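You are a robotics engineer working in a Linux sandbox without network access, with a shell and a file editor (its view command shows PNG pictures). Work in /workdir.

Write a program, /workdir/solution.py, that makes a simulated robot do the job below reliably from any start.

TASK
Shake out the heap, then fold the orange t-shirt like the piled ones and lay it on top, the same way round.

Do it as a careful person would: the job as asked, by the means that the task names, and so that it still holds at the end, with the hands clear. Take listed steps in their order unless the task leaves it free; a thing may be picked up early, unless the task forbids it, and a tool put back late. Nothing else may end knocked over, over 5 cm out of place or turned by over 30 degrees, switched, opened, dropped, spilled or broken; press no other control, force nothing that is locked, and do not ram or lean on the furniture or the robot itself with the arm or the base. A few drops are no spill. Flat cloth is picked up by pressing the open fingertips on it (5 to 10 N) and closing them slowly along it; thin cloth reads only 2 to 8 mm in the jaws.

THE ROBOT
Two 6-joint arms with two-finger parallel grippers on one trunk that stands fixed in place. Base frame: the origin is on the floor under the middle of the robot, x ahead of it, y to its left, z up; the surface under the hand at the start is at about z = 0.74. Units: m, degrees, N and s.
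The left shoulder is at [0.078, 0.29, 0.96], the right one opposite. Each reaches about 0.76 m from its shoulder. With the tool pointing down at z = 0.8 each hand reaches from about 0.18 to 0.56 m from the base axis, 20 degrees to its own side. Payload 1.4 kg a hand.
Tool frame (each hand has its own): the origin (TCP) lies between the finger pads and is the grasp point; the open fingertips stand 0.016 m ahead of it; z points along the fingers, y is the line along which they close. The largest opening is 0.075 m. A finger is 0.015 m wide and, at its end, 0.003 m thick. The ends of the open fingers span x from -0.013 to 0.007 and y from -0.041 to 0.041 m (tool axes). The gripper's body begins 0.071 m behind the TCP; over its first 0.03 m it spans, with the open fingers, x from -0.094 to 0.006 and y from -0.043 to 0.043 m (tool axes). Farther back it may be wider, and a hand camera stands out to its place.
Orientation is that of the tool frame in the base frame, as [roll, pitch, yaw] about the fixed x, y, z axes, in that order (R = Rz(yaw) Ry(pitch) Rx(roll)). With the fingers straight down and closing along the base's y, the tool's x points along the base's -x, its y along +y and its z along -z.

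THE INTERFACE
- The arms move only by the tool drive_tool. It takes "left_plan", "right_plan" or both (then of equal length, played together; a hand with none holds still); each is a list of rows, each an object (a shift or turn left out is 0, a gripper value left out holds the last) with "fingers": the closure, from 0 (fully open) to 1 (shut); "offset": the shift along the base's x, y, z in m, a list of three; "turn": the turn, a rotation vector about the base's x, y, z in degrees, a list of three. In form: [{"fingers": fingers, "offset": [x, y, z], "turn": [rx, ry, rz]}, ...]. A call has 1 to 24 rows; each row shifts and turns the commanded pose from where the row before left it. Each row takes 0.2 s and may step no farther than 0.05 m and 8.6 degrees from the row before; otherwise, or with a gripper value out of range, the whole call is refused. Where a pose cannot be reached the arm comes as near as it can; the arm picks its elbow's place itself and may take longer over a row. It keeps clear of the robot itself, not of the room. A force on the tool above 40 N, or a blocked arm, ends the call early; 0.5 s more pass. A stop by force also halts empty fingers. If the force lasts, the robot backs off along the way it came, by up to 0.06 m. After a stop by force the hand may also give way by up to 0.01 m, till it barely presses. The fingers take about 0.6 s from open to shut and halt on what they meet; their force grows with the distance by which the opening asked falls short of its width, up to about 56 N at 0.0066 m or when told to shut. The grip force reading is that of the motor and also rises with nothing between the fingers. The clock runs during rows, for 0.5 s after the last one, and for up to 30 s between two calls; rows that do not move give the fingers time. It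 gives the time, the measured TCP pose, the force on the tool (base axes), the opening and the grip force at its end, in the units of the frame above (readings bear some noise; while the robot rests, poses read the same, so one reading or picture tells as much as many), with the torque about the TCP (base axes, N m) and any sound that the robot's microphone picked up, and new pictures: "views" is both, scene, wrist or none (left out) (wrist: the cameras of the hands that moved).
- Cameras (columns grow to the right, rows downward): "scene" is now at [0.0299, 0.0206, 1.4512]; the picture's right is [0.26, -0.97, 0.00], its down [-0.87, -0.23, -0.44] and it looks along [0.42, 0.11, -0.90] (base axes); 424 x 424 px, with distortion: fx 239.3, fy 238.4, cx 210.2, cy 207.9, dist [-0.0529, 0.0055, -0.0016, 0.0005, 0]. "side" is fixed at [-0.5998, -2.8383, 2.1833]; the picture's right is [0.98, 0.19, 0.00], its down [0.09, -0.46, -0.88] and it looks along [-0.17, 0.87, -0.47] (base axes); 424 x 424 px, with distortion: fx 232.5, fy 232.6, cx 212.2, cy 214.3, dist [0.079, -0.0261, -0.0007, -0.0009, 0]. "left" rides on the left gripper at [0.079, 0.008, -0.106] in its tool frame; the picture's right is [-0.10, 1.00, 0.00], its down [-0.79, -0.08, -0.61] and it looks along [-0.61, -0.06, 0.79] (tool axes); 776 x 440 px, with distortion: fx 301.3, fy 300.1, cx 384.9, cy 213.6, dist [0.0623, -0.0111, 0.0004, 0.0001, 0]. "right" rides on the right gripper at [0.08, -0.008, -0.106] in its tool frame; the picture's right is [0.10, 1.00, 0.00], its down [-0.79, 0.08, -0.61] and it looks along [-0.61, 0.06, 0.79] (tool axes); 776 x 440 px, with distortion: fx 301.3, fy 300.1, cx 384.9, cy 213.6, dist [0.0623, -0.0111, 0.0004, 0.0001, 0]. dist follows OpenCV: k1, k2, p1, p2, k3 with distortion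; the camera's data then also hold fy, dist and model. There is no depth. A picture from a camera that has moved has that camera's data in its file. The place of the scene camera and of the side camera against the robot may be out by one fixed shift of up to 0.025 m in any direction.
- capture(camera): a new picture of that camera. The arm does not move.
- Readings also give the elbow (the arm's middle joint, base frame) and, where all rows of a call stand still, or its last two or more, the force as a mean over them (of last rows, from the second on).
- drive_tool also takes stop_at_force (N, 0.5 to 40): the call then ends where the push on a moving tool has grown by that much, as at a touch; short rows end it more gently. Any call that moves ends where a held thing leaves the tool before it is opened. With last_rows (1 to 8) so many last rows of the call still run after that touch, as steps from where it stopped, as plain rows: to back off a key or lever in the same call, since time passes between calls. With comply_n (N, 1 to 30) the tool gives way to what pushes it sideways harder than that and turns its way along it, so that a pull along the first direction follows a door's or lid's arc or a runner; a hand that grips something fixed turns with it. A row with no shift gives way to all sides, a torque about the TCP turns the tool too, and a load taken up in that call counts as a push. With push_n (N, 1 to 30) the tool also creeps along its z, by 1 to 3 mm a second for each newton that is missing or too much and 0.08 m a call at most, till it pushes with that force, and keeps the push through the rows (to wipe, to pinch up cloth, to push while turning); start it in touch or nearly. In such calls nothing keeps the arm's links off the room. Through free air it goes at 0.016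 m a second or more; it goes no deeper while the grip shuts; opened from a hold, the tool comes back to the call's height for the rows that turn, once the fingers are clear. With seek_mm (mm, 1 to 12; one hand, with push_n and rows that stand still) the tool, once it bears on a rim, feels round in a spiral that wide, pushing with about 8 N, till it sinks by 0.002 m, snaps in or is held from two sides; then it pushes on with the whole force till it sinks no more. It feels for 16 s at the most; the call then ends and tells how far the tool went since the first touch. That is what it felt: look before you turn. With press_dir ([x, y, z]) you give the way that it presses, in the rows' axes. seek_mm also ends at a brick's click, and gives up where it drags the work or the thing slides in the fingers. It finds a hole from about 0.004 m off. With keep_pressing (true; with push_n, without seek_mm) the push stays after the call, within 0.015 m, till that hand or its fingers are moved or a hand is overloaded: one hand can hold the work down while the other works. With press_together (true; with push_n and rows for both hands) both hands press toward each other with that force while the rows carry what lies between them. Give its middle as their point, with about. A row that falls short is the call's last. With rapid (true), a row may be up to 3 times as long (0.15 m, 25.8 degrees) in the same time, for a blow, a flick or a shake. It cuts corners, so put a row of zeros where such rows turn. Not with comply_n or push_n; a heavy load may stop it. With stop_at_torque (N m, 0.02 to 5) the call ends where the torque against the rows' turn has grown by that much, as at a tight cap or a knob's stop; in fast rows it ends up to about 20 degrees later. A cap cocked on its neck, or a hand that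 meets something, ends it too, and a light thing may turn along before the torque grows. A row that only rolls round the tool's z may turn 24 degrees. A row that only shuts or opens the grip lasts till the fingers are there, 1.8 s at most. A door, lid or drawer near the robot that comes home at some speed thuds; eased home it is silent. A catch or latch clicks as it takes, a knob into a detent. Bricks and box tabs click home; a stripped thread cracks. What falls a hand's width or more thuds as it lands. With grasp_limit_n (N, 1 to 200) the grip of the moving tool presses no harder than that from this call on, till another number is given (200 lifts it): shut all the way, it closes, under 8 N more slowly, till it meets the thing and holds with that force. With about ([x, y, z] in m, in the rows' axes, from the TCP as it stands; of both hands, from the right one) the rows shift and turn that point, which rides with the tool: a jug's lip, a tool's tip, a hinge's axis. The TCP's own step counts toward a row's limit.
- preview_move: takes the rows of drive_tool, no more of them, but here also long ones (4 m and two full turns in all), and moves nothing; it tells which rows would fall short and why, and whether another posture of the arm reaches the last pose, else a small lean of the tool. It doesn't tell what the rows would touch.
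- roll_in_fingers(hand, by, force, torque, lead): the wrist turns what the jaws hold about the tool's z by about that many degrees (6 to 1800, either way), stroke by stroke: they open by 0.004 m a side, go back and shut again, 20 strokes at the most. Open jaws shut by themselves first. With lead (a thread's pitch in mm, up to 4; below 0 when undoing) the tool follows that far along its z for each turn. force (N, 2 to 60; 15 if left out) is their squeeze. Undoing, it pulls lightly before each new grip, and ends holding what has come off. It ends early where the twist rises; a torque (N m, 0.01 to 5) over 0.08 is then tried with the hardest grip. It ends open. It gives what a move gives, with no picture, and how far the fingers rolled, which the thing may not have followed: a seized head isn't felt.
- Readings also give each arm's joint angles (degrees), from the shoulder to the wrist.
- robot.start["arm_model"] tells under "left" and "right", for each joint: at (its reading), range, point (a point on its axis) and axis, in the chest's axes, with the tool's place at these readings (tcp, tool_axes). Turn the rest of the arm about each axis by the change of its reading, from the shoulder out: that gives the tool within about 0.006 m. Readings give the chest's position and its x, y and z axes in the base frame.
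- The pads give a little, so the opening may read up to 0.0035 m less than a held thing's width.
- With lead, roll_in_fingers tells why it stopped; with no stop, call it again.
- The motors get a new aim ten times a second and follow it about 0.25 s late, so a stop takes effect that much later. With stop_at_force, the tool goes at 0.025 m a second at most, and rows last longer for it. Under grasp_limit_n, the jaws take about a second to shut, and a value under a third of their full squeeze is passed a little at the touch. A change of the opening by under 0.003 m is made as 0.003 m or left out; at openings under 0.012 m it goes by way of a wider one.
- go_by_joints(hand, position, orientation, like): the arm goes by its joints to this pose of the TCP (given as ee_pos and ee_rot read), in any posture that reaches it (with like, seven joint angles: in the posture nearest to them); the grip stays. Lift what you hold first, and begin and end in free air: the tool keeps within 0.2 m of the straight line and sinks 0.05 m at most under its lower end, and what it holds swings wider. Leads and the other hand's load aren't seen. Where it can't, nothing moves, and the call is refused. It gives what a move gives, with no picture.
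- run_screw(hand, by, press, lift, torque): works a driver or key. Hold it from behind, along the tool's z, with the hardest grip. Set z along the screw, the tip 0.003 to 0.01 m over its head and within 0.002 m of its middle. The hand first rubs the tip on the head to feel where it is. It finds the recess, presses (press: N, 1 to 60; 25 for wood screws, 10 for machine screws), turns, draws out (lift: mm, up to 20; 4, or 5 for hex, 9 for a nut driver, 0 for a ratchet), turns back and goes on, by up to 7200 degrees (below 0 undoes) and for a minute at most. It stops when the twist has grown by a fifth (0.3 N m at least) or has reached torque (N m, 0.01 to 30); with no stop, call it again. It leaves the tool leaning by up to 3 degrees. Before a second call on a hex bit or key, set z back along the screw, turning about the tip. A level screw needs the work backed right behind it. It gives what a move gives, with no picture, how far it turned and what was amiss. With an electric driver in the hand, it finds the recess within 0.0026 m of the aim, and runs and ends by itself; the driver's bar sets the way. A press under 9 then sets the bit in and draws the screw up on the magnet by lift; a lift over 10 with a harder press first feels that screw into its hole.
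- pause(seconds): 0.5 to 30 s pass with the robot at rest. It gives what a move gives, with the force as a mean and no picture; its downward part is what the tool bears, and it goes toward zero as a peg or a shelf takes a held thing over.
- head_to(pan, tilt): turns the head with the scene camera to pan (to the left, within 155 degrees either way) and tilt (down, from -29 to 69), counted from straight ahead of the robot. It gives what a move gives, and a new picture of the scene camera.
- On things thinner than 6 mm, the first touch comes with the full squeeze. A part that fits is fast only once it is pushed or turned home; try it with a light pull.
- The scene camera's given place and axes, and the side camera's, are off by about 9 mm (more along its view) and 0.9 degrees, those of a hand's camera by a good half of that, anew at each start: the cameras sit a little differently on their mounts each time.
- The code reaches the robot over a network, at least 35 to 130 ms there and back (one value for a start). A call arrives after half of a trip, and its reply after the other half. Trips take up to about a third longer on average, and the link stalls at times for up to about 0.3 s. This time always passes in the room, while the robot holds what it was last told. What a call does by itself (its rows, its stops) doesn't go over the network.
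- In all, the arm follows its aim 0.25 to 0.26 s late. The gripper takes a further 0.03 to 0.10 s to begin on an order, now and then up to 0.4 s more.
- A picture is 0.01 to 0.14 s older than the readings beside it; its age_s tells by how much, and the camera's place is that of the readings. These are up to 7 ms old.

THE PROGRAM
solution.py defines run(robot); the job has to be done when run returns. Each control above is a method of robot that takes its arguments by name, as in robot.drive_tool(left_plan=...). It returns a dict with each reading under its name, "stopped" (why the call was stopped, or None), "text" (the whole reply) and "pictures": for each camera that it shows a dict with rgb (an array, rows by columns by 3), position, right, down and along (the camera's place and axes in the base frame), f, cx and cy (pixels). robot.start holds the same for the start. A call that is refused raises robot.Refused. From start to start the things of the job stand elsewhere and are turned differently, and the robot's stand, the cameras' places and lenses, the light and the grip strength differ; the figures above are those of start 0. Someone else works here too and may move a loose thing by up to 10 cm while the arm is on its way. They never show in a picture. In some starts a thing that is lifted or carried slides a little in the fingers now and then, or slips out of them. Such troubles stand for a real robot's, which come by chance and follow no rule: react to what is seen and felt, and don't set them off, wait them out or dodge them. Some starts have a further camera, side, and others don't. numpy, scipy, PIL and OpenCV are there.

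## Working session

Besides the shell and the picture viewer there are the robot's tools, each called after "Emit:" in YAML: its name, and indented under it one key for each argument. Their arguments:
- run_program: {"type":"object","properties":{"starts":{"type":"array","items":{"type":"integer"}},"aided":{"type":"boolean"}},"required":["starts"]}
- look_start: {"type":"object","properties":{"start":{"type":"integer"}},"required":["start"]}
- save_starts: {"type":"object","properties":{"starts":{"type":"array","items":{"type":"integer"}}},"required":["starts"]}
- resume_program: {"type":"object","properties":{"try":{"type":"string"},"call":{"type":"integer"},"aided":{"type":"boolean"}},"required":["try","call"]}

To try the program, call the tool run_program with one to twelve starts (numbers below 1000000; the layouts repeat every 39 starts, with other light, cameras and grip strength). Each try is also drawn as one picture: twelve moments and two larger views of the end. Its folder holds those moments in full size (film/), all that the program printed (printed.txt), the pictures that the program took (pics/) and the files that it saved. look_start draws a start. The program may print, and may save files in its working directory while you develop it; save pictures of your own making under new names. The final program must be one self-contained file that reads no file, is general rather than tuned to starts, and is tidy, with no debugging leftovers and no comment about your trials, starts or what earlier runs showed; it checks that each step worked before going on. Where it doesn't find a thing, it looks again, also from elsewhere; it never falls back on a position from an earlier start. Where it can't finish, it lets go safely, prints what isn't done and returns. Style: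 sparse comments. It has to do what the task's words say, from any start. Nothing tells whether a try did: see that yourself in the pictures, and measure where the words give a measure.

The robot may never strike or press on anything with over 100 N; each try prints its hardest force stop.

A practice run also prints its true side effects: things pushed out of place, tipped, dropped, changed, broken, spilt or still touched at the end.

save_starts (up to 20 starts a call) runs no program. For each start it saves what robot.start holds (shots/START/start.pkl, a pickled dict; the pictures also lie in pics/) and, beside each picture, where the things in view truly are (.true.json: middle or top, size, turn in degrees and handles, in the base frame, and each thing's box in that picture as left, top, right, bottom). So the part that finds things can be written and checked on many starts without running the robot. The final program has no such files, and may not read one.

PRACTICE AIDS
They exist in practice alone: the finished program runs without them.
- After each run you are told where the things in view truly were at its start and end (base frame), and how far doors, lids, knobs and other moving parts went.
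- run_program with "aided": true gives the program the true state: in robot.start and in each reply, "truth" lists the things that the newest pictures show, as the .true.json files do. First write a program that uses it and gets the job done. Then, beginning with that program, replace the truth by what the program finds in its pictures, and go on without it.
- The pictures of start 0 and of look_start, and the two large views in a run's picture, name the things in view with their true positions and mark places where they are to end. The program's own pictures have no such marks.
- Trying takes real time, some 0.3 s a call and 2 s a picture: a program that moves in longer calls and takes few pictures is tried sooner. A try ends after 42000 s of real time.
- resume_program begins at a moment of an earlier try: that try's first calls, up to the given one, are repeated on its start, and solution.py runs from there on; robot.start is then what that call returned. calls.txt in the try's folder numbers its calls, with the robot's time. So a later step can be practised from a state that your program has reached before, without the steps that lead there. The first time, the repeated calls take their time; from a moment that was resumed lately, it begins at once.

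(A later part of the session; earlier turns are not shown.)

```bash
cd /workdir; cat dev/p4_job.py
```

```text
# ---------------------------------------------------------------- the job

GAZES = ((-8, 62), (-22, 58), (8, 58))
CREASE_AT_SHOULDER, CREASE_AT_HEM = .08, .057
PINCH_OPENING, HEM_OPENING, FOLD_OPENING = .04, .05, .056
INSET = .01
LEFT_REACH = .78
STAR_ON_PILE, GRIP_ON_PILE, SQUARE_SLOPE = vec(-.017, -.001), -.043, .075
YOKE = np.clip(FOLDED, (.02, -.04), (1, .04))
FOLD_STAGES = ((1, 0, 0), (.6, .35, .15), (.3, .52, .35), (0, .65, .55), (-.5, .4, .9), (-1, 0, 1))
PATS = ((-.025, 0), (-.048, .018), (-.048, -.018))
MOST_STEPS = 20


def crease_of(back, side):
    """The line along which a side is folded, from the shoulder toward the hem."""
    slant = np.degrees((CREASE_AT_HEM - CREASE_AT_SHOULDER) / .28)
    return back.moved(-.08, side * CREASE_AT_SHOULDER, side * slant)


def pair(frame, z, half, pitch, attitude):
    """Both hands across the frame, half to each side and pitched together; attitude(side) is a hand's own."""
    both = turn([0, 0, frame.angle]) @ turn([0, -pitch, 0])
    return {hand: (frame(0, SIDE[hand] * half, z), both @ attitude(SIDE[hand])) for hand in HANDS}


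def by_corners(frame, height, half, pitch, spread, tilt=10):
    """Hands at two corners of an edge; spread turns their jaws from inward (0) to outward (1)."""
    return pair(frame, FLOOR + height, half, pitch,
                lambda side: turn([-side * tilt, 0, 0]) @ facing(90 + side * (50 * spread - 25)))


def flanking(frame, z, half, pitch=0, tilt=60, roll=0):
    """Hands tilted in from the two sides, one finger over the other; roll turns an end over toward the robot."""
    return pair(frame, z, half, pitch, lambda side: facing(0, 0, -side * tilt) @ turn([0, 0, side * roll]))


def astride(frame, z, half, pitch):
    """Hands side by side that close along the first axis; the right one, its bulk below, is the more upright."""
    return pair(frame, z, half, pitch, lambda side: facing(-90, 42 if side > 0 else -27))


def arch(start, end, height):
    """Poses on an arch from one to the other."""
    return [{hand: (tip + (end[hand][0] - tip) * (1 - np.cos(np.pi * share)) / 2
                    + UP * height * np.sin(np.pi * share),
                    turn(turn_between(attitude, end[hand][1]) * share) @ attitude)
             for hand, (tip, attitude) in start.items()} for share in np.linspace(0, 1, 7)[1:]]


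def span(hand, tip):
    """How far out from its base the arm has to reach."""
    return np.linalg.norm((tip - BASES[hand])[:2])


def reaching(hand, tip, heading):
    """The attitude nearest to that heading in which the hand gets to a place on the table."""
    way, far = tip - BASES[hand], span(hand, tip)
    return facing(np.interp(far, (.55, .7), (heading, np.degrees(np.arctan2(way[1], way[0])))),
                  np.interp(far, (.4, .55, .7), (5, 20, 48)))


def within_reach(frame, half):
    """The frame, drawn toward the left shoulder until the left hand gets to its place in it."""
    tip = frame(0, half)
    return Frame(*(frame(0, 0) - (tip - BASES['left']) * max(1 - LEFT_REACH / span('left', tip), 0))[:2], frame.angle)


class Job:
    def __init__(self, robot):
        self.robot, self.arms = robot, Arms(robot)
        self.gaze, self.cast, self.camera_shift, self.camera_turn = None, 1., np.zeros(3), np.eye(3)
        self.scene = self.shirt = self.pile = self.cameras = None
        self.state, self.angle, self.misses = HEAP, 0, 0
        self.bias, self.off_middle = dict.fromkeys(HANDS, np.zeros(3)), .003

    # -- looking

    def view(self, reading):
        view = View(reading['pictures']['scene'], self.cast)
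        view.position, view.axes = view.position + self.camera_shift, view.axes @ self.camera_turn
        return view

    def bare_view(self):
        """The head's latest view, without the arms."""
        view = self.view(self.arms.reading)
        for hand in HANDS:
            view.hide(Posture(hand, *self.arms.pose(hand)).balls)
        return view

    def see(self, scene):
        """Finds the shirt and the pile, and returns whether both show."""
        self.scene, self.shirt, pile = scene, Shirt(scene), find_pile(scene)
        if self.state >= PACKET and scene.cover(ORANGE, PILE_TOP + .016)[drawn(FOLDED, self.pile)].mean() > 0:
            self.state = PILED
            return True
        if pile is None or self.shirt.area < .01:
            return False
        self.pile = self.arms.pile = pile
        state = self.shirt.state(self.angle)
        # What looks more folded than one step can have made it is a heap.
        self.state = state if state <= max(self.state, FACE_UP) + 1 else HEAP
        return True

    def look(self):
        self.arms.park()
        for gaze in GAZES:
            reading = (self.robot.capture(camera='scene') if gaze == self.gaze
                       else self.robot.head_to(pan=gaze[0], tilt=gaze[1]))
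            self.gaze, self.cast = gaze, colour_cast(reading['pictures']['scene'])
            if self.see(self.view(reading)):
                return
        raise Failed('the shirt and the pile are not both in sight')

    def calibrate(self):
        """Sets the head's camera right by what the hands' cameras see from close by."""
        arms, scene, shirt = self.arms, self.scene, self.shirt.spread()
        left = ((shirt(-.02, 0, .79), facing(shirt.angle, -10)) if shirt
                else (GRID[self.shirt.mask].mean(0) + UP * .84, facing(0, -10)))
        arms.travel(arms.arrange({'left': left, 'right': (self.pile(0, 0, .83), facing(self.pile.angle, -10))}),
                    rest=1, views='wrist')
        self.cameras = {hand: HandCamera(*arms.sight(hand)) for hand in HANDS}
        views = [(self.cameras[hand].view(*arms.sight(hand)), arms.pose(hand)[0], vec(.004, .004, .004, 3, 3, 3))
                 for hand in HANDS]
        shift = offset_between(scene.cover(ORANGE, TABLE + .005), views[0][0].cover(ORANGE, TABLE + .005))
        rough = scene.moved(np.r_[shift, 0, 0, 0], scene.position)
        self.see(rough)
        things = [(ORANGE, FLAT_EDGES, self.shirt.spread()), (TEAL, PILE_EDGES, self.pile)]
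        cameras, _ = adjust([(rough, rough.position, vec(.02, .02, .02, .7, .7, .7))] + views,
                            [thing for thing in things if thing[2]], (.025, .02, .012, .008, .006))
        self.camera_shift = cameras[0].position - scene.position
        self.camera_turn = scene.axes.T @ cameras[0].axes
        arms.go(arms.arrange(shifted(arms.aim, UP * .07)))

    def standing(self, hand):
        """The true pose of the pressing fingertips, going by the cloth's edges in the hand's picture."""
        picture, tip, attitude, opening = self.arms.sight(hand)
        view = self.cameras[hand].view(picture, tip, attitude, opening)
        true, agreement = self.shirt.align(view, jaws({hand: (tip, attitude)}, -opening)[hand][0])
        rotation = true.axes @ view.axes.T
        seen = true.position + rotation @ (tip - view.position)
        sure = agreement >= .8 and np.linalg.norm(seen - tip) <= .032
        if self.state == PACKET:
            ray = (tip - view.position) / np.linalg.norm(tip - view.position)
            if ray[2] > -.6:  # a grazing view of a thick edge tells no distance
                level = ray * (1, 1, 0) / np.linalg.norm(ray[:2])
                seen -= level * (level @ (seen - tip))
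            sure &= np.linalg.norm((seen - tip)[:2]) < .015
        return (seen, rotation @ attitude) if sure else (vec(*(tip - self.bias[hand])[:2], seen[2]), attitude)

    def overhang(self, back, side, goal):
        """How far the crease lies outside its place, at the hem (left hand) and at the shoulder (right hand)."""
        view = self.bare_view()
        crease, excess = crease_of(self.shirt.follow(view, back, side, goal), side), {}
        for hand, stretch in (('left', (.19, .27)), ('right', (-.02, .04))):
            points = np.array([crease(along, 0, TABLE + .012) for along in np.linspace(*stretch, 15)])
            found, offsets = view.ends(ORANGE, points, points * 0 + side * crease.axes[1], .04)
            excess[hand] = np.median(offsets[found]) if found.sum() > 3 else 0.
        return excess

    def track_pile(self):
        """Follows the pile if the head's latest view, in which an arm may hide a part of it, shows it elsewhere."""
        view = self.view(self.arms.reading)
        pile, top = find_pile(view), biggest(view.cover(TEAL, PILE_TOP - .01) > 0)
        if pile and overlap(top, drawn(FOLDED, pile)) > overlap(top, drawn(FOLDED, self.pile)) + .05:
            self.pile = self.arms.pile = pile

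    def landing(self, view, grip):
        """How far the held shirt lies ahead of its place on the pile and to the left, and its turn (radians)."""
        star = find_star(view, self.pile, (PILE_TOP + .022 + grip[2]) / 2)
        ahead, aside = (0, 0) if star is None else star - STAR_ON_PILE
        if (view.cover(TEAL, PILE_TOP)[drawn(YOKE, self.pile)] > 0).sum() > 10:
            ahead = min(ahead, -.02)
        slope = shoulder_slope(view, self.pile, aside)
        return ahead, .65 * aside, 0 if slope is None else slope - SQUARE_SLOPE

    def peek(self):
        """Stands the right hand up on the fold that it holds, and returns its view and its place over the pile."""
        arms, held = self.arms, dict(self.arms.aim)
        upright = held['right'][0] + UP * .005, facing(self.pile.angle - 90, -32, 10)
        arms.carry(*arms.chain({**held, 'right': upright}), rest=1, views='wrist')
        view, tip = self.cameras['right'].view(*arms.sight('right')), arms.pose('right')[0]
        arms.carry(held)
        things = [(TEAL, NEAR_EDGES, self.pile), (SLATE, TRAY_EDGES, self.pile)]
        true = adjust([(view, tip, vec(.006, .006, .003, 3, 3, 3))], things, (.03, .02, .012, .008, .006), 0)[0][0]
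        return true, self.pile.local(true.position + true.axes @ view.axes.T @ (tip - view.position))

    def tray_rim(self):
        """How far to the left the pile's tray goes where the shirt is folded."""
        x, y, _ = np.linspace(self.pile(-TRAY[0], TRAY[1]), self.pile(*TRAY)).T
        return (y - .6 * np.abs(x - x.clip(.34, .43))).max()

    def berth(self):
        """Where the star of the open shirt can lie clear of the tray."""
        y = max(self.tray_rim() + .235, .095)
        return Frame(np.interp(y, (.1, .15), (.4, .418)), y, 5)

    # -- handling

    def aims(self, wish):
        return self.arms.arrange(shifted(wish, self.bias))

    def carry(self, *wishes, **options):
        self.arms.carry(*map(self.aims, wishes), **options)

    def swing(self, *wishes, **options):
        """Carries with as little turning of the wrists as the wishes allow."""
        self.arms.carry(*self.arms.chain(*(shifted(wish, self.bias) for wish in wishes)), **options)

    def set_down(self, poses, opening, force, dips=None):
        """Presses the open fingertips on the table at these places, and returns the poses that it took.

        The jaws are brought to these slopes (degrees along the tool's y) if any are given.
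        """
        arms, places = self.arms, {hand: tip for hand, (tip, _) in poses.items()}
        clear = UP * (.025 + 1.5 * self.shirt.rise)
        arms.travel(arms.arrange(shifted(parted(poses, .025), UP * .11)))
        ways, self.bias = [shifted(poses, clear + UP * .005)], dict.fromkeys(HANDS, np.zeros(3))
        for tries in range(3):
            arms.go(*ways, openings=[opening])
            arms.press(poses, force, views='wrist' if tries else 'both')
            if not tries and self.shirt.changed(self.bare_view()) > .06:
                raise Missed('the shirt does not lie where it was seen')
            better, right = {}, True
            for hand, pose in poses.items():
                aim, attitude = sunk(hand, pose, arms.pose(hand)[0][2] - .001)
                tip, true = self.standing(hand)
                self.bias[hand] = arms.pose(hand)[0] - tip
                miss = (places[hand] - tip)[:2]
                slope = np.cross(UP, true[:, 1]) * (np.degrees(true[2, 1]) - dips[hand] if dips else 0)
                right &= np.linalg.norm(miss) < .005 and np.linalg.norm(slope) < 2
                better[hand] = aim + vec(*miss, 0), turn(slope) @ attitude
            if right or tries == 2:
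                return poses
            poses, ways = better, [shifted(arms.aim, clear), shifted(better, clear - UP * .007)]

    def take(self, wish):
        """Pinches up the shirt at its edge with both hands, the outer fingers lower, and returns their poses."""
        poses = self.arms.arrange(wish, shifted(wish, UP * .04), level=True)
        middle, dip = GRID[self.shirt.mask].mean(0), 1.5 + self.misses
        dips = {hand: dip * np.sign((middle - tip)[:2] @ attitude[:2, 1]) for hand, (tip, attitude) in poses.items()}
        self.set_down({hand: (tip, attitude @ turn([dips[hand] * attitude[2, 2], 0, 0]))
                       for hand, (tip, attitude) in poses.items()}, PINCH_OPENING, 6 + self.misses, dips)
        self.arms.pinch(PINCH_OPENING)
        if not all(self.arms.holding(.0009)):
            raise Missed('the fingers got no hold of the shirt')
        return poses

    def straddle(self, wish, opening, *others, level=False):
        """Sets the lower fingertips of tilted jaws on the table at the wished places; the others are reached too."""
        fitted = self.arms.arrange(jaws(wish, opening), jaws(shifted(wish, UP * .04), opening), *others, level=level)
        poses = jaws({hand: (wish[hand][0], fitted[hand][1]) for hand in HANDS}, opening)
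        return self.arms.grounded(self.set_down(poses, opening, 3), opening)

    def slide(self, starts, ends):
        """Presses the fingertips on the cloth at the starts, and slides it to the ends."""
        arms = self.arms
        first, last = (arms.arrange({hand: (tip + UP * .003, reaching(hand, tip, 0)) for hand, tip in tips.items()})
                       for tips in (starts, ends))
        arms.travel(arms.arrange(shifted(first, UP * .1)))
        arms.go(shifted(first, UP * .03), openings=[.015])
        arms.press(first, 3)
        arms.go({hand: pressing(hand, vec(*tip[:2], arms.pose(hand)[0][2]), attitude, 3)
                 for hand, (tip, attitude) in last.items()}, speed=.025, stop_at_force=25)
        arms.go(*(shifted({hand: arms.pose(hand) for hand in HANDS}, UP * rise) for rise in (.015, .1)), speed=.1)

    def put_down(self):
        """Lowers whatever the hands still hold on to the free table, and lets go."""
        arms = self.arms
        arms.ease()
        if any(arms.holding()):
            middle = np.mean([tip for tip, _ in arms.aim.values()], 0)
            stops = [vec(*middle[:2], min(FLOOR + .05, middle[2]))]
            if middle[2] > .95 or middle[1] < self.tray_rim() + .08:
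                berth, high = self.berth(), max(middle[2], 1.05)
                stops = [vec(*middle[:2], high), berth(-.07, 0, high), berth(.14, 0, FLOOR + .05)]
            arms.go(*arms.chain(*(shifted(arms.aim, stop - middle) for stop in stops)), speed=.1)
        arms.let_go()

    # -- the steps

    def shake_out(self):
        """Lifts the shirt by its hem corners, or a heap by two corners of its outline, and shakes it out."""
        self.draw_out()
        shirt = self.shirt.spread()
        if shirt:
            grip, half = shirt.moved(HEM + .009), HALF_WIDTH - .011
            held, lifted = self.take(by_corners(grip, 0, half, 0, 0, 0)), grip.moved(.1)
        else:
            grip, half = self.shirt.corners((50, 50, 130, 90)[self.misses])
            tips = {hand: grip(0, side * half, FLOOR) for hand, side in SIDE.items()}
            held, lifted = self.take({h: (tip, reaching(h, tip, 0)) for h, tip in tips.items()}), self.berth()
        half += .006
        self.shake_and_lay(half, shifted(held, UP * .05 + grip.axes[0] * .01),
                           by_corners(grip.toward(lifted, .6), .15, half, 10, .3),
                           by_corners(lifted, .26, half, 30, .6))

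    def draw_out(self):
        """Draws the shirt away from the trunk if the hands have no room at its near edge."""
        shirt, middle = self.shirt.spread(), GRID[self.shirt.mask].mean(0)
        if shirt and min(shirt(HEM, across)[0] for across in (-.125, .125)) < (.25 if self.misses else .27):
            start, half = shirt.moved(.06), .1
            goal = Frame(.51, (shirt.y + self.berth().y) / 2, shirt.angle / 3).moved(.06)
        elif not shirt and middle[0] < .32:
            (start, half), goal = self.shirt.corners(50), self.berth().moved(.1)
        else:
            return
        self.slide(*({hand: frame(0, SIDE[hand] * half, FLOOR) for hand in HANDS} for frame in (start, goal)))
        self.look()

    def shake_and_lay(self, half, *lift):
        """Lifts the held shirt, shakes it and lays it face down, the collar toward the robot."""
        arms, place, length = self.arms, self.berth().moved(-COLLAR), COLLAR - HEM - .009

        def holding(along, height, pitch=45, spread=.8):
            return by_corners(place.moved(along), height, half, pitch, spread)

        self.carry(*lift, holding(.08, length + .05), speed=.2)
        high = self.aims(holding(.08, length + .08))
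        low = shifted(high, -UP * .045)
        arms.play([high, low] * 3 + [low] * 2, rapid=True)
        self.carry(holding(-.03, length + .025), speed=.12)
        self.carry(*(holding(along, height, pitch, 1) for along, height, pitch in (
            (-.02, length - .015, 45), (.05, length - .08, 35), (length - .16, .15, 15), (length - .07, .07, 5),
            (length - .01, .014, 5))), speed=.15)
        arms.play([arms.aim] * 2, openings=[.03])
        combed = shifted(arms.aim, {hand: vec(.035, SIDE[hand] * .035, 0) @ place.axes for hand in HANDS})
        arms.go(*(arms.arrange(shifted(parted(combed, out), UP * up)) for out, up in ((0, 0), (.01, .03), (.02, .1))),
                speed=.1)

    def smooth(self):
        """Strokes both sleeves outward, and so draws the shirt to where both hands can fold it."""
        back = self.shirt.face_down()
        goal = Frame(min(back.x, .42), back.y, back.angle)
        self.slide({hand: back(*self.shirt.cuff(back, side) + (.003, -side * .022), FLOOR)
                    for hand, side in SIDE.items()},
                   {hand: goal(-.045, side * .205, FLOOR) for hand, side in SIDE.items()})

    def fold_right(self):
        back, rim = self.shirt.face_down(), self.tray_rim()
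        self.fold_side(back, -1, max(back.y - max(rim + .15, np.clip(rim + .19, .055, .07)), 0))

    def fold_left(self):
        back = self.shirt.half_folded(self.angle)
        # Where the right side has gone in too far at the hem, the left one goes in less.
        lack = np.clip(self.shirt.edge(back, .18, -1) + CREASE_AT_HEM - .003, 0, .01)
        back = back.moved(-.08, 0, np.degrees(lack / .26)).moved(.08)
        self.fold_side(back, 1, max(self.tray_rim() + .165 - back(-.08, 0)[1], 0))

    def fold_side(self, back, side, shift):
        """Draws the shirt outward by shift at a hem corner and a sleeve, and lays that side over the back."""
        hem = self.shirt.reach(back, side * .11, 1) - .02
        widest = .2 if side < 0 else np.clip(.26 - back(-.06, 0)[1], .15, .2)
        spots = {'left': vec(hem, self.shirt.edge(back, hem, side) - side * INSET),
                 'right': self.shirt.shoulder(back, side, widest, INSET)}
        headings = {'left': back.angle, 'right': back.angle + (55 if side > 0 else -45)}
        held = self.take({hand: (back(*spot, FLOOR), reaching(hand, back(*spot), headings[hand]))
                          for hand, spot in spots.items()})
        goal = back.moved(0, side * shift)
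        crease = crease_of(goal, side)
        places = {hand: crease.local(goal(*spot))[:2] * vec(1, side) for hand, spot in spots.items()}
        lengths = {hand: radius - (.047 if side > 0 and hand == 'right' else .035)
                   for hand, (_, radius) in places.items()}
        laid = {'left': turn(crease.axes[0] * side * 45) @ held['left'][1],
                'right': turn(-goal.axes[1] * 20) @ facing(goal.angle - side * 55)}
        sleeve_lift = (np.interp(goal(*spots['right'])[1] - self.tray_rim(), (-.04, -.01), (.06, 0))
                       + (.04 if side * shift > .01 else 0))

        def holding(out, up, share):
            poses = {}
            for hand, (along, radius) in places.items():
                radius = np.interp(out, (-1, 1), (lengths[hand], radius))
                height = .02 + max(up * radius, sleeve_lift if hand == 'right' and out >= 0 else 0)
                poses[hand] = (crease(along, side * out * radius, FLOOR + height),
                               turn(turn_between(held[hand][1], laid[hand]) * share) @ held[hand][1])
            return poses

        ways = [self.aims(wish) for wish in (shifted(held, UP * .012), *(holding(*stage) for stage in FOLD_STAGES))]
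        self.arms.carry(*map(clear_of_trunk, self.arms.route(ways, .03)), speed=.1, views='scene')
        for _ in range(3):
            excess = self.overhang(back, side, goal)
            if max(excess.values()) < .004:
                break
            for hand in HANDS:
                lengths[hand] = min(lengths[hand] + np.clip(1.8 * excess[hand], -.008, .04), .135)
            self.carry(holding(-1, 0, 1), speed=.05, views='scene')
        self.arms.let_go()
        self.angle = goal.angle

    def fold_hem(self):
        """Clasps the hem from both sides and carries it over on to the shoulders."""
        arms, (strip, length, _) = self.arms, self.shirt.box(self.angle)
        along = min(self.shirt.reach(strip, across, 1) for across in (-.04, .04)) - .018
        right, left = (self.shirt.edge(strip, along - .005, side) for side in (-1, 1))
        grip, half = strip.moved(along, (left + right) / 2), (left - right) / 2 + .012
        wish = flanking(grip, FLOOR, half)
        start = self.straddle(wish, HEM_OPENING, jaws(shifted(parted(wish, .025 - half), UP * .005), .02))
        under = arms.wedge(shifted(parted(start, .04 - half), UP * .003), HEM_OPENING)
        arms.gather(under, parted(under, -.02), HEM_OPENING)
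        if not all(arms.holding(.0012)):
            raise Missed('the fingers got no hold of the hem')
        start = self.aims(flanking(grip, FLOOR + .02, .018))
        over, laid = (self.aims(flanking(strip.moved(.046 - length, .004), FLOOR + height, half, 15, 50, 112))
                      for height, half in ((.065, .018), (.04, .043)))
        arms.carry(start, *map(arms.arrange, arch(start, over, .068)), speed=.12)
        arms.carry(laid, speed=.04)
        arms.unclasp(-strip.axes[0] * .035 + UP * .004)
        self.angle = strip.angle

    def stack(self):
        """Lifts the folded shirt by its fold and lays it on the pile."""
        packet, length, _ = self.shirt.box(self.angle)
        right, left = (self.shirt.edge(packet, length - .03, side) for side in (-1, 1))
        grip, half = packet.moved(0, (left + right) / 2 + self.off_middle), max((left - right) / 2 - .027, .045)
        right, left = (self.shirt.reach(grip, side * half, 1) for side in (-1, 1))
        grip = grip.moved((left + right) / 2, 0, np.degrees((right - left) / 2 / half)).moved(.01)
        pitch = np.interp(span('right', grip(0, -half)), (.51, .56), (-15, -9))
        start = self.straddle(astride(grip, FLOOR, half, pitch), FOLD_OPENING, level=True)
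        self.arms.gather(start, shifted(start, -grip.axes[0] * .037), FOLD_OPENING)
        left, right = self.arms.holding(.0052 - .001 * self.misses)
        if not (left and right):
            self.off_middle += .004 * (left - right)
            raise Missed('the fingers got no hold of the fold')
        half, high = half + .004, PILE_TOP + 2 * length + .005
        self.swing(*(astride(grip.moved(along), z, half, pitch) for along, z, pitch in (
            (-.045, FLOOR + .025, -10), (-.06, FLOOR + .08, -10), (-.105, FLOOR + .15, 0), (-.105, high, 10))),
            speed=.12, views='scene')
        self.track_pile()
        self.drape(grip.moved(-.105), half, length, high)

    def drape(self, start, half, length, high):
        """Sets the hanging collar down on the pile and draws the fold back, so that the front comes up."""
        middle, skew = self.pile.moved(0, self.off_middle - .008), -.004
        over, end = within_reach(middle.moved(.074), half), middle.moved(.044 - length)
        # Far out the left hand lies nearly level, and needs more room above the pile.
        low = PILE_TOP + np.interp(span('left', end(0, half)), (.64, .72), (.028, .04))

        def holding(share, z):
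            frame = over.toward(end, share)
            along_cloth = share * frame.axes[0] - (1 - share) * UP
            return shifted(astride(frame, z, half, 62 - 10 * share),
                           {hand: along_cloth * skew * SIDE[hand] for hand in HANDS})

        ways = [astride(start.toward(over, share), high, half, 10 + 52 * share) for share in (.25, .5, .75)]
        for tries_left in (2, 1, 0):
            down = [holding(0, high - .045), holding(.5, PILE_TOP + length - .006), holding(1, low)]
            self.swing(*ways, holding(0, high), speed=.13)
            self.swing(*down, speed=.08)
            view, grip = self.peek()
            ahead, aside, turned = self.landing(view, grip)
            # One hand held back against the other turns the shirt, and also moves it to the side.
            more = np.clip(skew + .045 * turned, -.014, .014) - skew
            shift = np.clip(.45 * more - aside, -.015, .015)
            better = within_reach(over.moved(np.clip(-ahead, 0, .02), shift), half)
            gain = over.local(better(0, 0))[0]
            if gain < .008 and max(abs(aside), abs(aside + .07 * turned)) < .013 or not tries_left:
                break
            ways, over, end, skew = down[1::-1], better, end.moved(gain, shift), skew + more
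        end = end.moved(np.clip(.7 * (GRIP_ON_PILE - grip[0]) - .4 * ahead, -.025, .008))
        self.swing(holding(1, low), speed=.04)
        self.arms.play([shifted(self.arms.aim, UP * rise) for rise in (0, .005, .01)], openings=[.03])
        self.arms.let_go()

    def pat(self):
        """Pats the shirt on the pile smooth, toward its fold."""
        arms = self.arms
        wishes = [{'right': (self.pile(*spot, PILE_TOP + .007), facing(self.pile.angle, -10))} for spot in PATS]
        arms.travel(arms.arrange(shifted(wishes[0], UP * .11)))
        for wish in wishes:
            down = arms.arrange(wish, shifted(wish, UP * .06), level=True)
            arms.go(shifted(down, UP * .06), openings=[.056])
            arms.go(down, speed=.025, rest=1, stop_at_force=20)
            arms.go(shifted(down, UP * .06), speed=.08)
        arms.go(arms.arrange(shifted(wishes[-1], UP * .11)))

    # -- the whole

    def attempt(self, step):
        """Takes the step, lets go safely if it fails, and looks at what has come of it."""
        try:
            step()
        except Missed:
            self.arms.ease()
            self.arms.let_go()
        except Failed:
            self.put_down()
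        self.look()

    def following(self, step):
        """The step that the shirt needs next."""
        if self.state == FACE_DOWN:
            return self.fold_right if step in (self.smooth, self.fold_right) else self.smooth
        return {ONE_SIDE_IN: self.fold_left, STRIP: self.fold_hem, PACKET: self.stack}.get(self.state, self.shake_out)

    def flaws(self):
        """What is amiss with the shirt on the pile."""
        scene = self.scene
        beyond = (np.abs(self.pile.local(GRID)[..., :2]) - FOLDED.max(0)).max(-1)
        shirt = island((scene.cover(ORANGE, PILE_TOP + .008) > 0) & (scene.cover(ORANGE, PILE_TOP + .022) > 0))
        faults = {'the shirt sticks out beyond the pile': (beyond[shirt] > .02).sum() > 10,
                  'the shirt does not cover the pile': (beyond[scene.cover(TEAL, PILE_TOP) > 0] < -.025).sum() > 10,
                  'the front of the shirt does not show on top': find_star(scene, self.pile) is None}
        return [fault for fault, found in faults.items() if found]

    def do(self):
        """Does the job and returns what is amiss."""
        self.look()
        self.calibrate()
        self.look()
        step = self.shake_out
        for _ in range(MOST_STEPS):
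            self.attempt(step)
            if self.state == PILED:
                self.attempt(self.pat)
                return self.flaws()
            last, step = step, self.following(step)
            self.misses = self.misses + 1 if step == last else 0
            if self.misses > 3:
                break
        raise Failed(f"the step '{step.__name__.replace('_', ' ')}' does not work")

    def give_up(self):
        for step in (self.put_down, self.arms.park):
            with suppress(Failed, self.robot.Refused):
                step()


def run(robot):
    job = Job(robot)
    try:
        flaws = job.do()
    except (Failed, robot.Refused) as error:
        job.give_up()
        flaws = [f'the shirt is not folded and on the pile ({error})']
    for flaw in flaws:
        print('Not done:', flaw)
```

```bash
cd /workdir; cat dev/p1_base.py dev/p3_see.py
```

```text
"""Shakes out the orange t-shirt, folds it like the piled ones and lays it on their pile."""
import copy
from contextlib import suppress

import cv2
import numpy as np
from scipy.ndimage import binary_fill_holes, distance_transform_edt
from scipy.optimize import least_squares
from scipy.spatial.distance import cdist
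from scipy.spatial.transform import Rotation
from scipy.stats import theilslopes

HANDS = ('left', 'right')
SIDE = {'left': 1, 'right': -1}
UP = np.array([0., 0., 1.])
TABLE = 0.74
PILE_TOP = 0.804
FLOOR = TABLE + .002
TIP = 0.016


class Failed(Exception):
    """A step did not work."""


class Missed(Failed):
    """A grip did not work, and the shirt has not been lifted."""


def vec(*values):
    return np.array(values, float)


def dot(a, b):
    return (a * b).sum(-1, keepdims=True)


def unit(degrees):
    return vec(np.cos(np.radians(degrees)), np.sin(np.radians(degrees)), 0)


def turn(degrees):
    return Rotation.from_rotvec(np.array(degrees, float), degrees=True).as_matrix()


def turn_between(start, end):
    return Rotation.from_matrix(end @ start.T).as_rotvec(degrees=True)


def facing(heading, lean=0, tilt=0):
    """Fingers down, closing across the heading; lean swings them ahead, tilt to the left."""
    return turn([0, 0, heading]) @ turn([tilt, 0, 0]) @ turn([0, -lean, 0]) @ np.diag([-1., 1, -1])


class Frame:
    """A place on the table, with its first axis toward the collar and its second to the left."""

    def __init__(self, x, y, angle):
        self.x, self.y, self.angle = x, y, angle
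        self.axes = np.array([unit(angle), unit(angle + 90), UP])

    def __call__(self, along, across, z=0.):
        return self.world(vec(along, across, z))

    def world(self, points):
        return vec(self.x, self.y, 0) + points @ self.axes

    def local(self, points):
        return (points - vec(self.x, self.y, 0)) @ self.axes.T

    def moved(self, along=0., across=0., angle=0.):
        return Frame(*self(along, across)[:2], self.angle + angle)

    def toward(self, other, share):
        return Frame(*(a + (b - a) * share for a, b in
                       ((self.x, other.x), (self.y, other.y), (self.angle, other.angle))))


# ---------------------------------------------------------------- sight

def outline(corners, z, step=.005, closed=True):
    """Points along a line of (along, across) corners, and the normals on its left."""
    points, normals = [], []
    for a, b in zip(corners, np.roll(corners, -1, 0) if closed else corners[1:]):
        length = np.linalg.norm(b - a)
        count = max(1, int(length / step))
        points += [[*(a + (b - a) * (i + .5) / count), z] for i in range(count)]
        normals += [vec(a[1] - b[1], b[0] - a[0], 0) / length] * count
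    return np.array(points), np.array(normals)


def joined(*outlines):
    return tuple(np.vstack(parts) for parts in zip(*outlines))


# The shirt's frame has its origin in the star on the chest.
HEM, NECK, COLLAR, HALF_WIDTH = -.219, .125, .141, .135
HALF = [(HEM, .135), (-.015, .135), (-.03, .169), (.045, .216), (.103, .113), (.13, .056), (.141, .047),
        (.129, .025)]
SHIRT = np.array(HALF + [(NECK, 0)] + [(a, -b) for a, b in HALF[::-1]])
BACK = SHIRT * (-1, 1)
HALVED = np.maximum(BACK, (-1, -.08))
STAR = np.array([unit(36 * i)[:2] * (.016 if i % 2 else .04) for i in range(10)])
FOLDED = np.array([(-.083, .062), (-.072, .068), (-.022, .077), (.048, .079), (.066, .075), (.079, .054),
                   (.089, .048), (.083, .03), (.079, 0), (.081, -.02), (.088, -.037), (.078, -.043),
                   (.075, -.062), (.066, -.073), (.05, -.079), (-.064, -.075), (-.077, -.066),
                   (-.083, -.04), (-.087, 0)])
FLAT_EDGES = joined(outline(SHIRT, TABLE + .004), outline(STAR, TABLE + .007))
PILE_EDGES = outline(FOLDED, PILE_TOP - .01)
NEAR_EDGES = tuple(part[PILE_EDGES[0][:, 0] < -.065] for part in PILE_EDGES)
TRAY = vec(.129, .114)
TRAY_EDGES = outline(TRAY * [(.9, -1), (-1, -1), (-1, .9)], TABLE + .009, .008, closed=False)
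# A colour is its strong channel, its weak one and the least log ratio of the two.
ORANGE, TEAL, SLATE = (0, 2, .48), (1, 0, .37), (2, 1, .03)
TABLE_COLOUR = vec(.9, 1, .885)
CELL = .002
GRID = np.stack(np.meshgrid(np.arange(.05, .81, CELL), np.arange(-.64, .6, CELL), [0.], indexing='ij'),
                -1)[:, :, 0]
# The ways in which the shirt can lie.
HEAP, FACE_UP, FACE_DOWN, ONE_SIDE_IN, STRIP, PACKET, PILED = range(7)


class View:
    """A picture with its camera."""

    def __init__(self, picture, cast=1.):
        self.position = np.array(picture['position'], float)
        self.axes = np.array([picture[key] for key in ('right', 'down', 'along')], float).T
        self.focal = vec(picture['f'], picture.get('fy', picture['f']))
        self.centre = vec(picture['cx'], picture['cy'])
        self.lens = picture.get('dist', np.zeros(5))
        rgb = np.where(picture['rgb'] < 252, picture['rgb'] / cast, 255).clip(0, 255)
        self.rgb = cv2.GaussianBlur(rgb.astype(np.float32), (0, 0), .6) + 3

    def moved(self, change, pivot):
        view, rotation = copy.copy(self), turn(change[3:])
        view.position = pivot + rotation @ (self.position - pivot) + change[:3]
        view.axes = rotation @ self.axes
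        return view

    def project(self, points):
        seen = (points - self.position) @ self.axes
        x, y = np.moveaxis(seen[..., :2] / np.maximum(seen[..., 2:], 1e-3), -1, 0)
        k1, k2, p1, p2 = self.lens[:4]
        r = np.minimum(x * x + y * y, 3)
        gain = 1 + k1 * r + k2 * r * r
        return self.centre + self.focal * np.stack([x * gain + 2 * p1 * x * y + p2 * (r + 2 * x * x),
                                                    y * gain + 2 * p2 * x * y + p1 * (r + 2 * y * y)], -1)

    def sample(self, points):
        pixels = self.project(points).astype(np.float32)
        return cv2.remap(self.rgb, pixels, None, cv2.INTER_LINEAR, borderValue=(np.nan,) * 3)

    def tint(self, colour, points):
        """By how much the colour passes its test at the points, allowing for glare, and its chroma."""
        rgb = self.sample(points)
        strong, weak = rgb[..., colour[0]], rgb[..., colour[1]]
        return np.log(strong / weak) + np.clip(strong / 130 - 1.83, 0, 1) - colour[2], strong - weak

    def cover(self, colour, z):
        """Over GRID at height z: 1 where the colour shows, -1 where another does, 0 where unseen."""
        return np.nan_to_num(np.sign(self.tint(colour, GRID + UP * z)[0]))

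    def hide(self, balls):
        """Blanks what these balls of an arm may cover."""
        hidden = np.zeros(self.rgb.shape[:2], np.uint8)
        sizes = (RADII + .015) * self.focal[0] / ((balls - self.position) @ self.axes[:, 2])
        for centre, size in zip(self.project(balls), sizes):
            cv2.circle(hidden, centre.round().astype(int).tolist(), int(np.clip(size, 1, 200)), 1, -1)
        self.rgb[hidden > 0] = np.nan

    def ends(self, colour, points, normals, reach):
        """Where the colour ends along each normal: which were found, and how far out."""
        offsets = np.linspace(-reach, reach, 41)
        level, chroma = self.tint(colour, points[:, None] + normals[:, None] * offsets[:, None])
        width = int(np.clip(.05 / reach, 2, 8))
        crossing = (level[:, :-2 * width] > 0) & (level[:, 2 * width:] < 0)
        drop = np.where(crossing, np.nan_to_num(chroma[:, :-2 * width] - chroma[:, 2 * width:]), 0)
        middle = offsets[width:-width]
        best = middle[(drop * (1 - .5 * np.abs(middle) / reach)).argmax(1)]
        weight = np.maximum(drop, 0) ** 2 * (np.abs(middle - best[:, None]) < .004)
        return drop.max(1) > 12, (weight @ middle) / (weight.sum(1) + 1e-9)

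    def edges(self, colour, points, normals, reach):
        """The same ends in the picture: which were found, their pixels, the pixel normals."""
        found, offsets = self.ends(colour, points, normals, reach)
        spots = points + normals * offsets[:, None]
        pixels = self.project(spots)
        tangent = self.project(spots + np.cross(UP, normals) * 1e-3) - pixels
        return found, pixels[found], (tangent[:, ::-1] * vec(1, -1) / np.sqrt(dot(tangent, tangent)))[found]


def colour_cast(picture):
    """The gains of the camera's three channels, going by the pale table top."""
    rgb = View(picture).sample(GRID[100:330, 70:520] + UP * TABLE).reshape(-1, 3)
    pale = rgb[rgb.min(1) > np.maximum(.6 * rgb.max(1), 75)]
    return np.clip(np.median(pale / pale[:, 1:2], 0) / TABLE_COLOUR, .85, 1.18) if len(pale) > 5000 else 1.


class HandCamera:
    """A hand's camera, set right on its mount by the open fingertips that it shows."""

    def __init__(self, picture, tip, attitude, opening):
        view, ends, seen = View(picture), self.ends(tip, attitude, opening), []
        for column, row in view.project(ends).round().astype(int):
            patch = view.rgb[row - 45:row + 45, column - 35:column + 35]
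            behind, finger = np.median(patch[:8].reshape(-1, 3), 0), patch[-8:].reshape(-1, 3)
            finger = finger[np.argsort(finger.sum(1))[:100]].mean(0)
            dark = biggest((patch - (behind + finger) / 2) @ (behind - finger) < 0)
            top = dark.any(1).argmax()
            seen.append([column - 35 + np.nonzero(dark[top:top + 3])[1].mean(), row - 45 + top] if top
                        else [np.nan] * 2)
        self.shift, self.cast = np.zeros(3), colour_cast(picture)
        if np.isfinite(seen).all():
            fit = least_squares(lambda x: np.r_[(view.project(ends - attitude @ x * .005) - seen).ravel(), x],
                                np.zeros(3))
            if fit.cost < 15:
                self.shift = fit.x * .005

    @staticmethod
    def ends(tip, attitude, opening):
        return tip + np.outer([-1, 1], attitude[:, 1] * (opening / 2 + .0025)) + attitude[:, 0] * .004

    def view(self, picture, tip, attitude, opening):
        """The picture's view, with the gripper blanked."""
        view = View(picture, self.cast)
        view.position += attitude @ self.shift
        rows, columns = np.indices(view.rgb.shape[:2])
        flare = 1.3 if opening > .02 else .85
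        for (column, row), outward in zip(view.project(self.ends(tip, attitude, opening)), (-1, 1)):
            down, out = rows - row + 8, (columns - column) * outward
            view.rgb[(down > 120) | (down > 0) & (out > -12 - .15 * down) & (out < 10 + flare * down)] = np.nan
        return view


def biggest(mask):
    count, labels, stats, _ = cv2.connectedComponentsWithStats(mask.astype(np.uint8), connectivity=4)
    return labels == 1 + stats[1:, 4].argmax() if count > 1 else mask


def island(mask):
    """The biggest patch that does not run out over the border, as woodwork and floor do."""
    _, labels = cv2.connectedComponents(np.pad(mask, 1, constant_values=True).astype(np.uint8), connectivity=4)
    return biggest(mask & (labels != labels[0, 0])[1:-1, 1:-1])


def drawn(corners, frame):
    cells = (frame.world(np.c_[corners, np.zeros(len(corners))]) - GRID[0, 0])[:, 1::-1] / CELL
    mask = np.zeros(GRID.shape[:2], np.uint8)
    return cv2.fillPoly(mask, [np.round(cells * 16).astype(np.int32)], 1, shift=4) > 0


def overlap(a, b):
    return (a & b).sum() / max((a | b).sum(), 1)


def adjust(views, things, reaches=(.02, .012, .008, .006), freedom=(.03, .03, 10)):
    """Fits cameras and things to the edges seen.

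    views: (view, pivot, spread of its six errors); things: (colour, edges, frame).
    """
    def state(x):
        cameras, places = x[:6 * len(views)].reshape(-1, 6), x[6 * len(views):].reshape(-1, 3)
        return ([view.moved(c * spread, pivot) for (view, pivot, spread), c in zip(views, cameras)],
                [frame.moved(*(p * freedom)) for (_, _, frame), p in zip(things, places)])

    def misfit(x):
        cameras, frames = state(x)
        return np.concatenate([x] + [
            dot(cameras[i].project(frames[j].world(things[j][1][0][found])) - pixels, normals)[:, 0]
            * 200 / cameras[i].rgb.shape[1] for i, j, (found, pixels, normals) in matches])

    x = np.zeros(6 * len(views) + 3 * len(things))
    for reach in reaches:
        cameras, frames = state(x)
        matches = [(i, j, camera.edges(colour, frames[j].world(points), normals @ frames[j].axes, reach))
                   for i, camera in enumerate(cameras) for j, (colour, (points, normals), _) in enumerate(things)]
        x = least_squares(misfit, x, loss='soft_l1', xtol=1e-3, max_nfev=12).x
    return state(x)


def locate(view, colour, edges, frame, reaches=(.02, .012, .008, .006)):
    return adjust([(view, view.position, np.zeros(6))], [(colour, edges, frame)], reaches)[1][0]


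def silhouette(points, normals, eye, radius):
    """Where the eye sees a rounded edge end, without the far stretches that it only grazes."""
    rays = points - eye
    slant = dot(rays, normals) / -rays[:, 2:]
    keep = slant[:, 0] < 1
    return (points + normals * radius * (np.hypot(slant, 1) - 1))[keep], normals[keep]


def best_turn(mask, corners, middle):
    angle = max(range(-180, 180, 4), key=lambda a: overlap(mask, drawn(corners, Frame(*middle[:2], a))))
    return Frame(*middle[:2], angle)


def collar_shading(view, frame):
    """How uneven the pile's top looks where the frame puts the collar."""
    along, across = np.meshgrid(np.arange(.015, .066, .003), np.arange(-.036, .037, .003))
    shade = np.log(view.sample(frame.world(np.dstack([along, across, 0 * along + PILE_TOP]))).sum(-1))
    return np.nan_to_num(np.abs(cv2.Laplacian(cv2.GaussianBlur(shade, (0, 0), 1), -1))[2:-2, 2:-2]).mean()


def find_pile(view):
    top = biggest(view.cover(TEAL, PILE_TOP - .01) > 0)
    if not .018 < top.sum() * CELL ** 2 < .032:
        return None
    rough = best_turn(top, FOLDED, GRID[top].mean(0))
    rough = max((rough.moved(angle=angle) for angle in (0, 90, 180, -90)), key=lambda f: collar_shading(view, f))
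    pile = locate(view, TEAL, PILE_EDGES, rough)
    return Frame(pile.x, pile.y, (pile.angle + 180) % 360 - 180)


def find_star(view, pile, z=PILE_TOP + .031):
    """Where the star of the shirt on the pile lies in the pile's frame, or None if its far half does not show."""
    rgb, orange = view.sample(GRID + UP * z), (view.cover(ORANGE, z) > 0) & drawn(1.2 * FOLDED, pile)
    if not orange.any():
        return None
    seen = np.where(orange, -1., rgb.min(-1) > .5 * np.median(rgb[orange, 0]))

    def pattern(frame):
        return (2. * drawn(.95 * STAR, frame) - drawn(1.4 * STAR, frame)) * (frame.local(GRID)[..., 0] > -.004)

    star = pile(0, 0) + offset_between(pattern(pile), seen)
    found = pattern(Frame(*star[:2], pile.angle))
    return pile.local(star)[:2] if seen[found > 0].mean() - seen[found < 0].mean() > .35 else None


def shoulder_slope(view, pile, middle):
    """How steeply the far edge of the shirt on the pile rises toward the right, or None if it does not show."""
    across = np.linspace(-.055, .055, 21)
    points = np.array([pile(.075, middle + b, PILE_TOP + .016) for b in across])
    found, offsets = view.ends(ORANGE, points, points * 0 + pile.axes[0], .045)
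    return -theilslopes(offsets[found], across[found])[0] if found.sum() > 10 else None


class Shirt:
    """What a view shows of the shirt on the table."""

    def __init__(self, view):
        # The smaller its outline, the more layers it has and the higher its edges lie.
        area = island(view.cover(ORANGE, TABLE + .007) > 0).sum() * CELL ** 2
        self.view, self.rise = view, .013 if area < .035 else .005 if area < .056 else 0
        self.cloth = island(view.cover(ORANGE, TABLE + .007 + self.rise) > 0)
        self.mask = binary_fill_holes(self.cloth)
        self.area = self.mask.sum() * CELL ** 2
        star = biggest(self.mask & ~self.cloth)
        self.star = GRID[star].mean(0) if .0009 < star.sum() * CELL ** 2 < .004 else None

    def state(self, angle):
        """How it lies, if a folded body is turned nearly by angle."""
        if self.star is not None:
            return FACE_UP if self.spread() else HEAP
        if not self.rise:
            back = self.face_down()
            if self.edge(back, .16, 1) - self.edge(back, .16, -1) > .22:
                return FACE_DOWN if overlap(self.mask, drawn(BACK, back)) > .72 else HEAP
            return ONE_SIDE_IN if overlap(self.mask, drawn(HALVED, self.half_folded(angle))) > .72 else HEAP
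        _, length, width = self.box(angle)
        if self.area < .85 * 4 * length * width or not .05 < width < .095:
            return HEAP
        return STRIP if length > .145 else PACKET if .07 < length < .11 else HEAP

    def spread(self):
        """Its frame if it lies open with the front up and the collar away from the robot."""
        if self.star is None:
            return None
        frame = locate(self.view, ORANGE, FLAT_EDGES, best_turn(self.mask, SHIRT, self.star))
        return frame if overlap(self.mask, drawn(SHIRT, frame)) > .75 and abs(frame.angle) < 50 else None

    def face_down(self):
        """Its frame, with the first axis toward the hem, when the collar is toward the robot."""
        frames = [self.cover_by(BACK, angle) for angle in range(-19, 30, 3)]
        return self.refit(max(frames, key=lambda frame: overlap(self.mask, drawn(BACK, frame))))

    def half_folded(self, angle):
        """The same frame, turned nearly by angle, when the right side is folded in."""
        return self.refit(self.cover_by(HALVED, angle), -1)

    def cover_by(self, corners, angle):
        """The frame at that angle in which these corners cover it best."""
        frame = Frame(.4, 0, angle)
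        frame = Frame(*(frame(0, 0) + GRID[self.mask].mean(0) - GRID[drawn(corners, frame)].mean(0))[:2], angle)
        return Frame(*(frame(0, 0) + offset_between(drawn(corners, frame) * 1., self.mask * 1.))[:2], angle)

    def refit(self, back, folded=0):
        """The frame of the face-down shirt, fitted to its body's edges except on the folded side."""
        points, normals = outline(SHIRT, TABLE + .004)
        keep = (points[:, 0] > -.19) & (np.abs(points[:, 1]) < .136) & (-points[:, 1] * folded < .06)
        return locate(self.view, ORANGE, (points[keep], normals[keep]), back.moved(angle=180)).moved(angle=-180)

    def changed(self, view):
        """The share of its area by which a later view differs, apart from a margin along its outline."""
        cover = view.cover(ORANGE, TABLE + .007 + self.rise)
        gone = (cover < 0) & (distance_transform_edt(self.cloth) > 5)
        come = island(cover > 0) & (distance_transform_edt(~self.mask) > 5)
        return max(gone.sum(), come.sum()) / self.mask.sum()

    def rim(self):
        """The points and normals of its outline."""
        contours, _ = cv2.findContours(self.mask.astype(np.uint8), cv2.RETR_EXTERNAL, cv2.CHAIN_APPROX_NONE)
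        corners = cv2.approxPolyDP(max(contours, key=len), 1, True)[::-1, 0]
        points, normals = outline(GRID[corners[:, 1], corners[:, 0], :2], TABLE + .004 + self.rise)
        return points + normals * CELL / 2, normals

    def align(self, view, tip):
        """The view of a hand with a fingertip on the table at tip, moved to agree with this one, and how well."""
        drop = UP * (TABLE + .002 - tip[2])
        view, tip = view.moved(np.r_[drop, 0, 0, 0], tip), tip + drop
        near = view.cover(ORANGE, TABLE + .004 + self.rise) * (np.linalg.norm(GRID[..., :2] - tip[:2], axis=-1) < .08)
        shift = -offset_between(self.mask * 2. - 1, near)
        rim = self.rim()
        if self.rise:
            rim = silhouette(*rim, view.position + shift, .6 * self.rise)
        view = adjust([(view.moved(np.r_[shift, 0, 0, 0], tip), tip + shift, vec(.01, .01, .001, 4, 4, 4))],
                      [(ORANGE, rim, Frame(0, 0, 0))], (.03, .025, .02, .012, .008), 0)[0][0]
        seen = np.isfinite(view.sample(rim[0] + rim[1] * vec(-.006, .006)[:, None, None])).all((0, 2))
        return view, view.edges(ORANGE, *rim, .006)[0][seen].mean() if seen.any() else 0

    def corners(self, bearing):
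        """The frame midway between two grips that lie far out at that bearing to each side, and half their distance."""
        points, normals = self.rim()
        spots = (points - normals * .012)[::2]
        ahead, across, _ = np.moveaxis(spots[:, None] - spots, -1, 0)
        beyond = np.abs(spots[:, 0] - spots[:, 0].clip(.27, .62))
        left, right = (spots @ unit(side * bearing) - 5 * beyond for side in (1, -1))
        score = left[:, None] + right - (np.abs(ahead) > .45 * across) - (across < .08) - (across > .28)
        left, right = spots[list(np.unravel_index(score.argmax(), score.shape))]
        x, y, _ = left - right
        return Frame(*(left + right)[:2] / 2, np.degrees(np.arctan2(-x, y))), max(np.hypot(x, y) / 2, .045)

    def follow(self, view, back, side, expected):
        """Where the frame back has gone in a later view, going by the outline of the side left lying."""
        points, normals = self.rim()
        points, normals = back.local(points), normals @ back.axes.T
        keep = side * points[:, 1] < np.where(points[:, 0] < -.1, .03, -.02)
        return locate(view, ORANGE, (points[keep], normals[keep]), expected, (.03, .02, .012, .008))

    def cuff(self, back, side):
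        """The outermost point of a sleeve."""
        cells = back.local(GRID[self.mask])[:, :2]
        cells = cells[cells[:, 0] < .03]
        return cells[side * cells[:, 1] >= np.percentile(side * cells[:, 1], 99.7)].mean(0)

    def shoulder(self, back, side, widest, inset):
        """A place that far inside the upper seam of a sleeve, as far out as the sleeve allows."""
        across = side * min(widest, abs(self.cuff(back, side)[1]) - .017)
        return vec(self.reach(back, across, -1) + .004 + inset * .87, across - side * inset * .5)

    def edge(self, frame, along, side):
        """How far the cloth goes to that side at this place on the first axis."""
        return self.reach(frame.moved(angle=90), -along, side)

    def reach(self, frame, across, sign):
        """How far the cloth goes toward the collar (sign 1) or the hem (sign -1) on that line."""
        cells = frame.local(GRID[self.mask])
        along = cells[np.abs(cells[:, 1] - across) < .008, 0] * sign
        return sign * np.percentile(along, 99.5) if len(along) else 0.

    def box(self, angle):
        """The middle of the folded shirt, turned nearly by angle, with its half length and half width."""
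        cells = GRID[self.mask]
        frame = Frame(*cells.mean(0)[:2], angle)
        for _ in range(3):
            local = frame.local(cells)
            stations = np.linspace(*np.percentile(local[:, 0], [12, 85]), 9)
            sides = np.array([np.percentile(local[np.abs(local[:, 0] - a) < .006, 1], [0, 100]) for a in stations])
            slope, across = np.polyfit(stations, sides.mean(1), 1)
            ends = np.percentile(local[np.abs(local[:, 1]) < .06, 0], [.3, 99.7])
            frame = frame.moved(ends.mean(), across, np.degrees(slope))
        return frame, np.ptp(ends) / 2, np.diff(sides).mean() / 2


def offset_between(first, second, reach=35):
    """How far the second cover of GRID puts a thing from where the first one does."""
    score = cv2.matchTemplate(first.astype(np.float32), second[reach:-reach, reach:-reach].astype(np.float32),
                              cv2.TM_CCORR)
    shifts = reach - np.stack(np.indices(score.shape), -1).reshape(-1, 2)
    return np.r_[shifts[(score.ravel() - .3 * dot(shifts, shifts)[:, 0]).argmax()] * CELL, 0]
```

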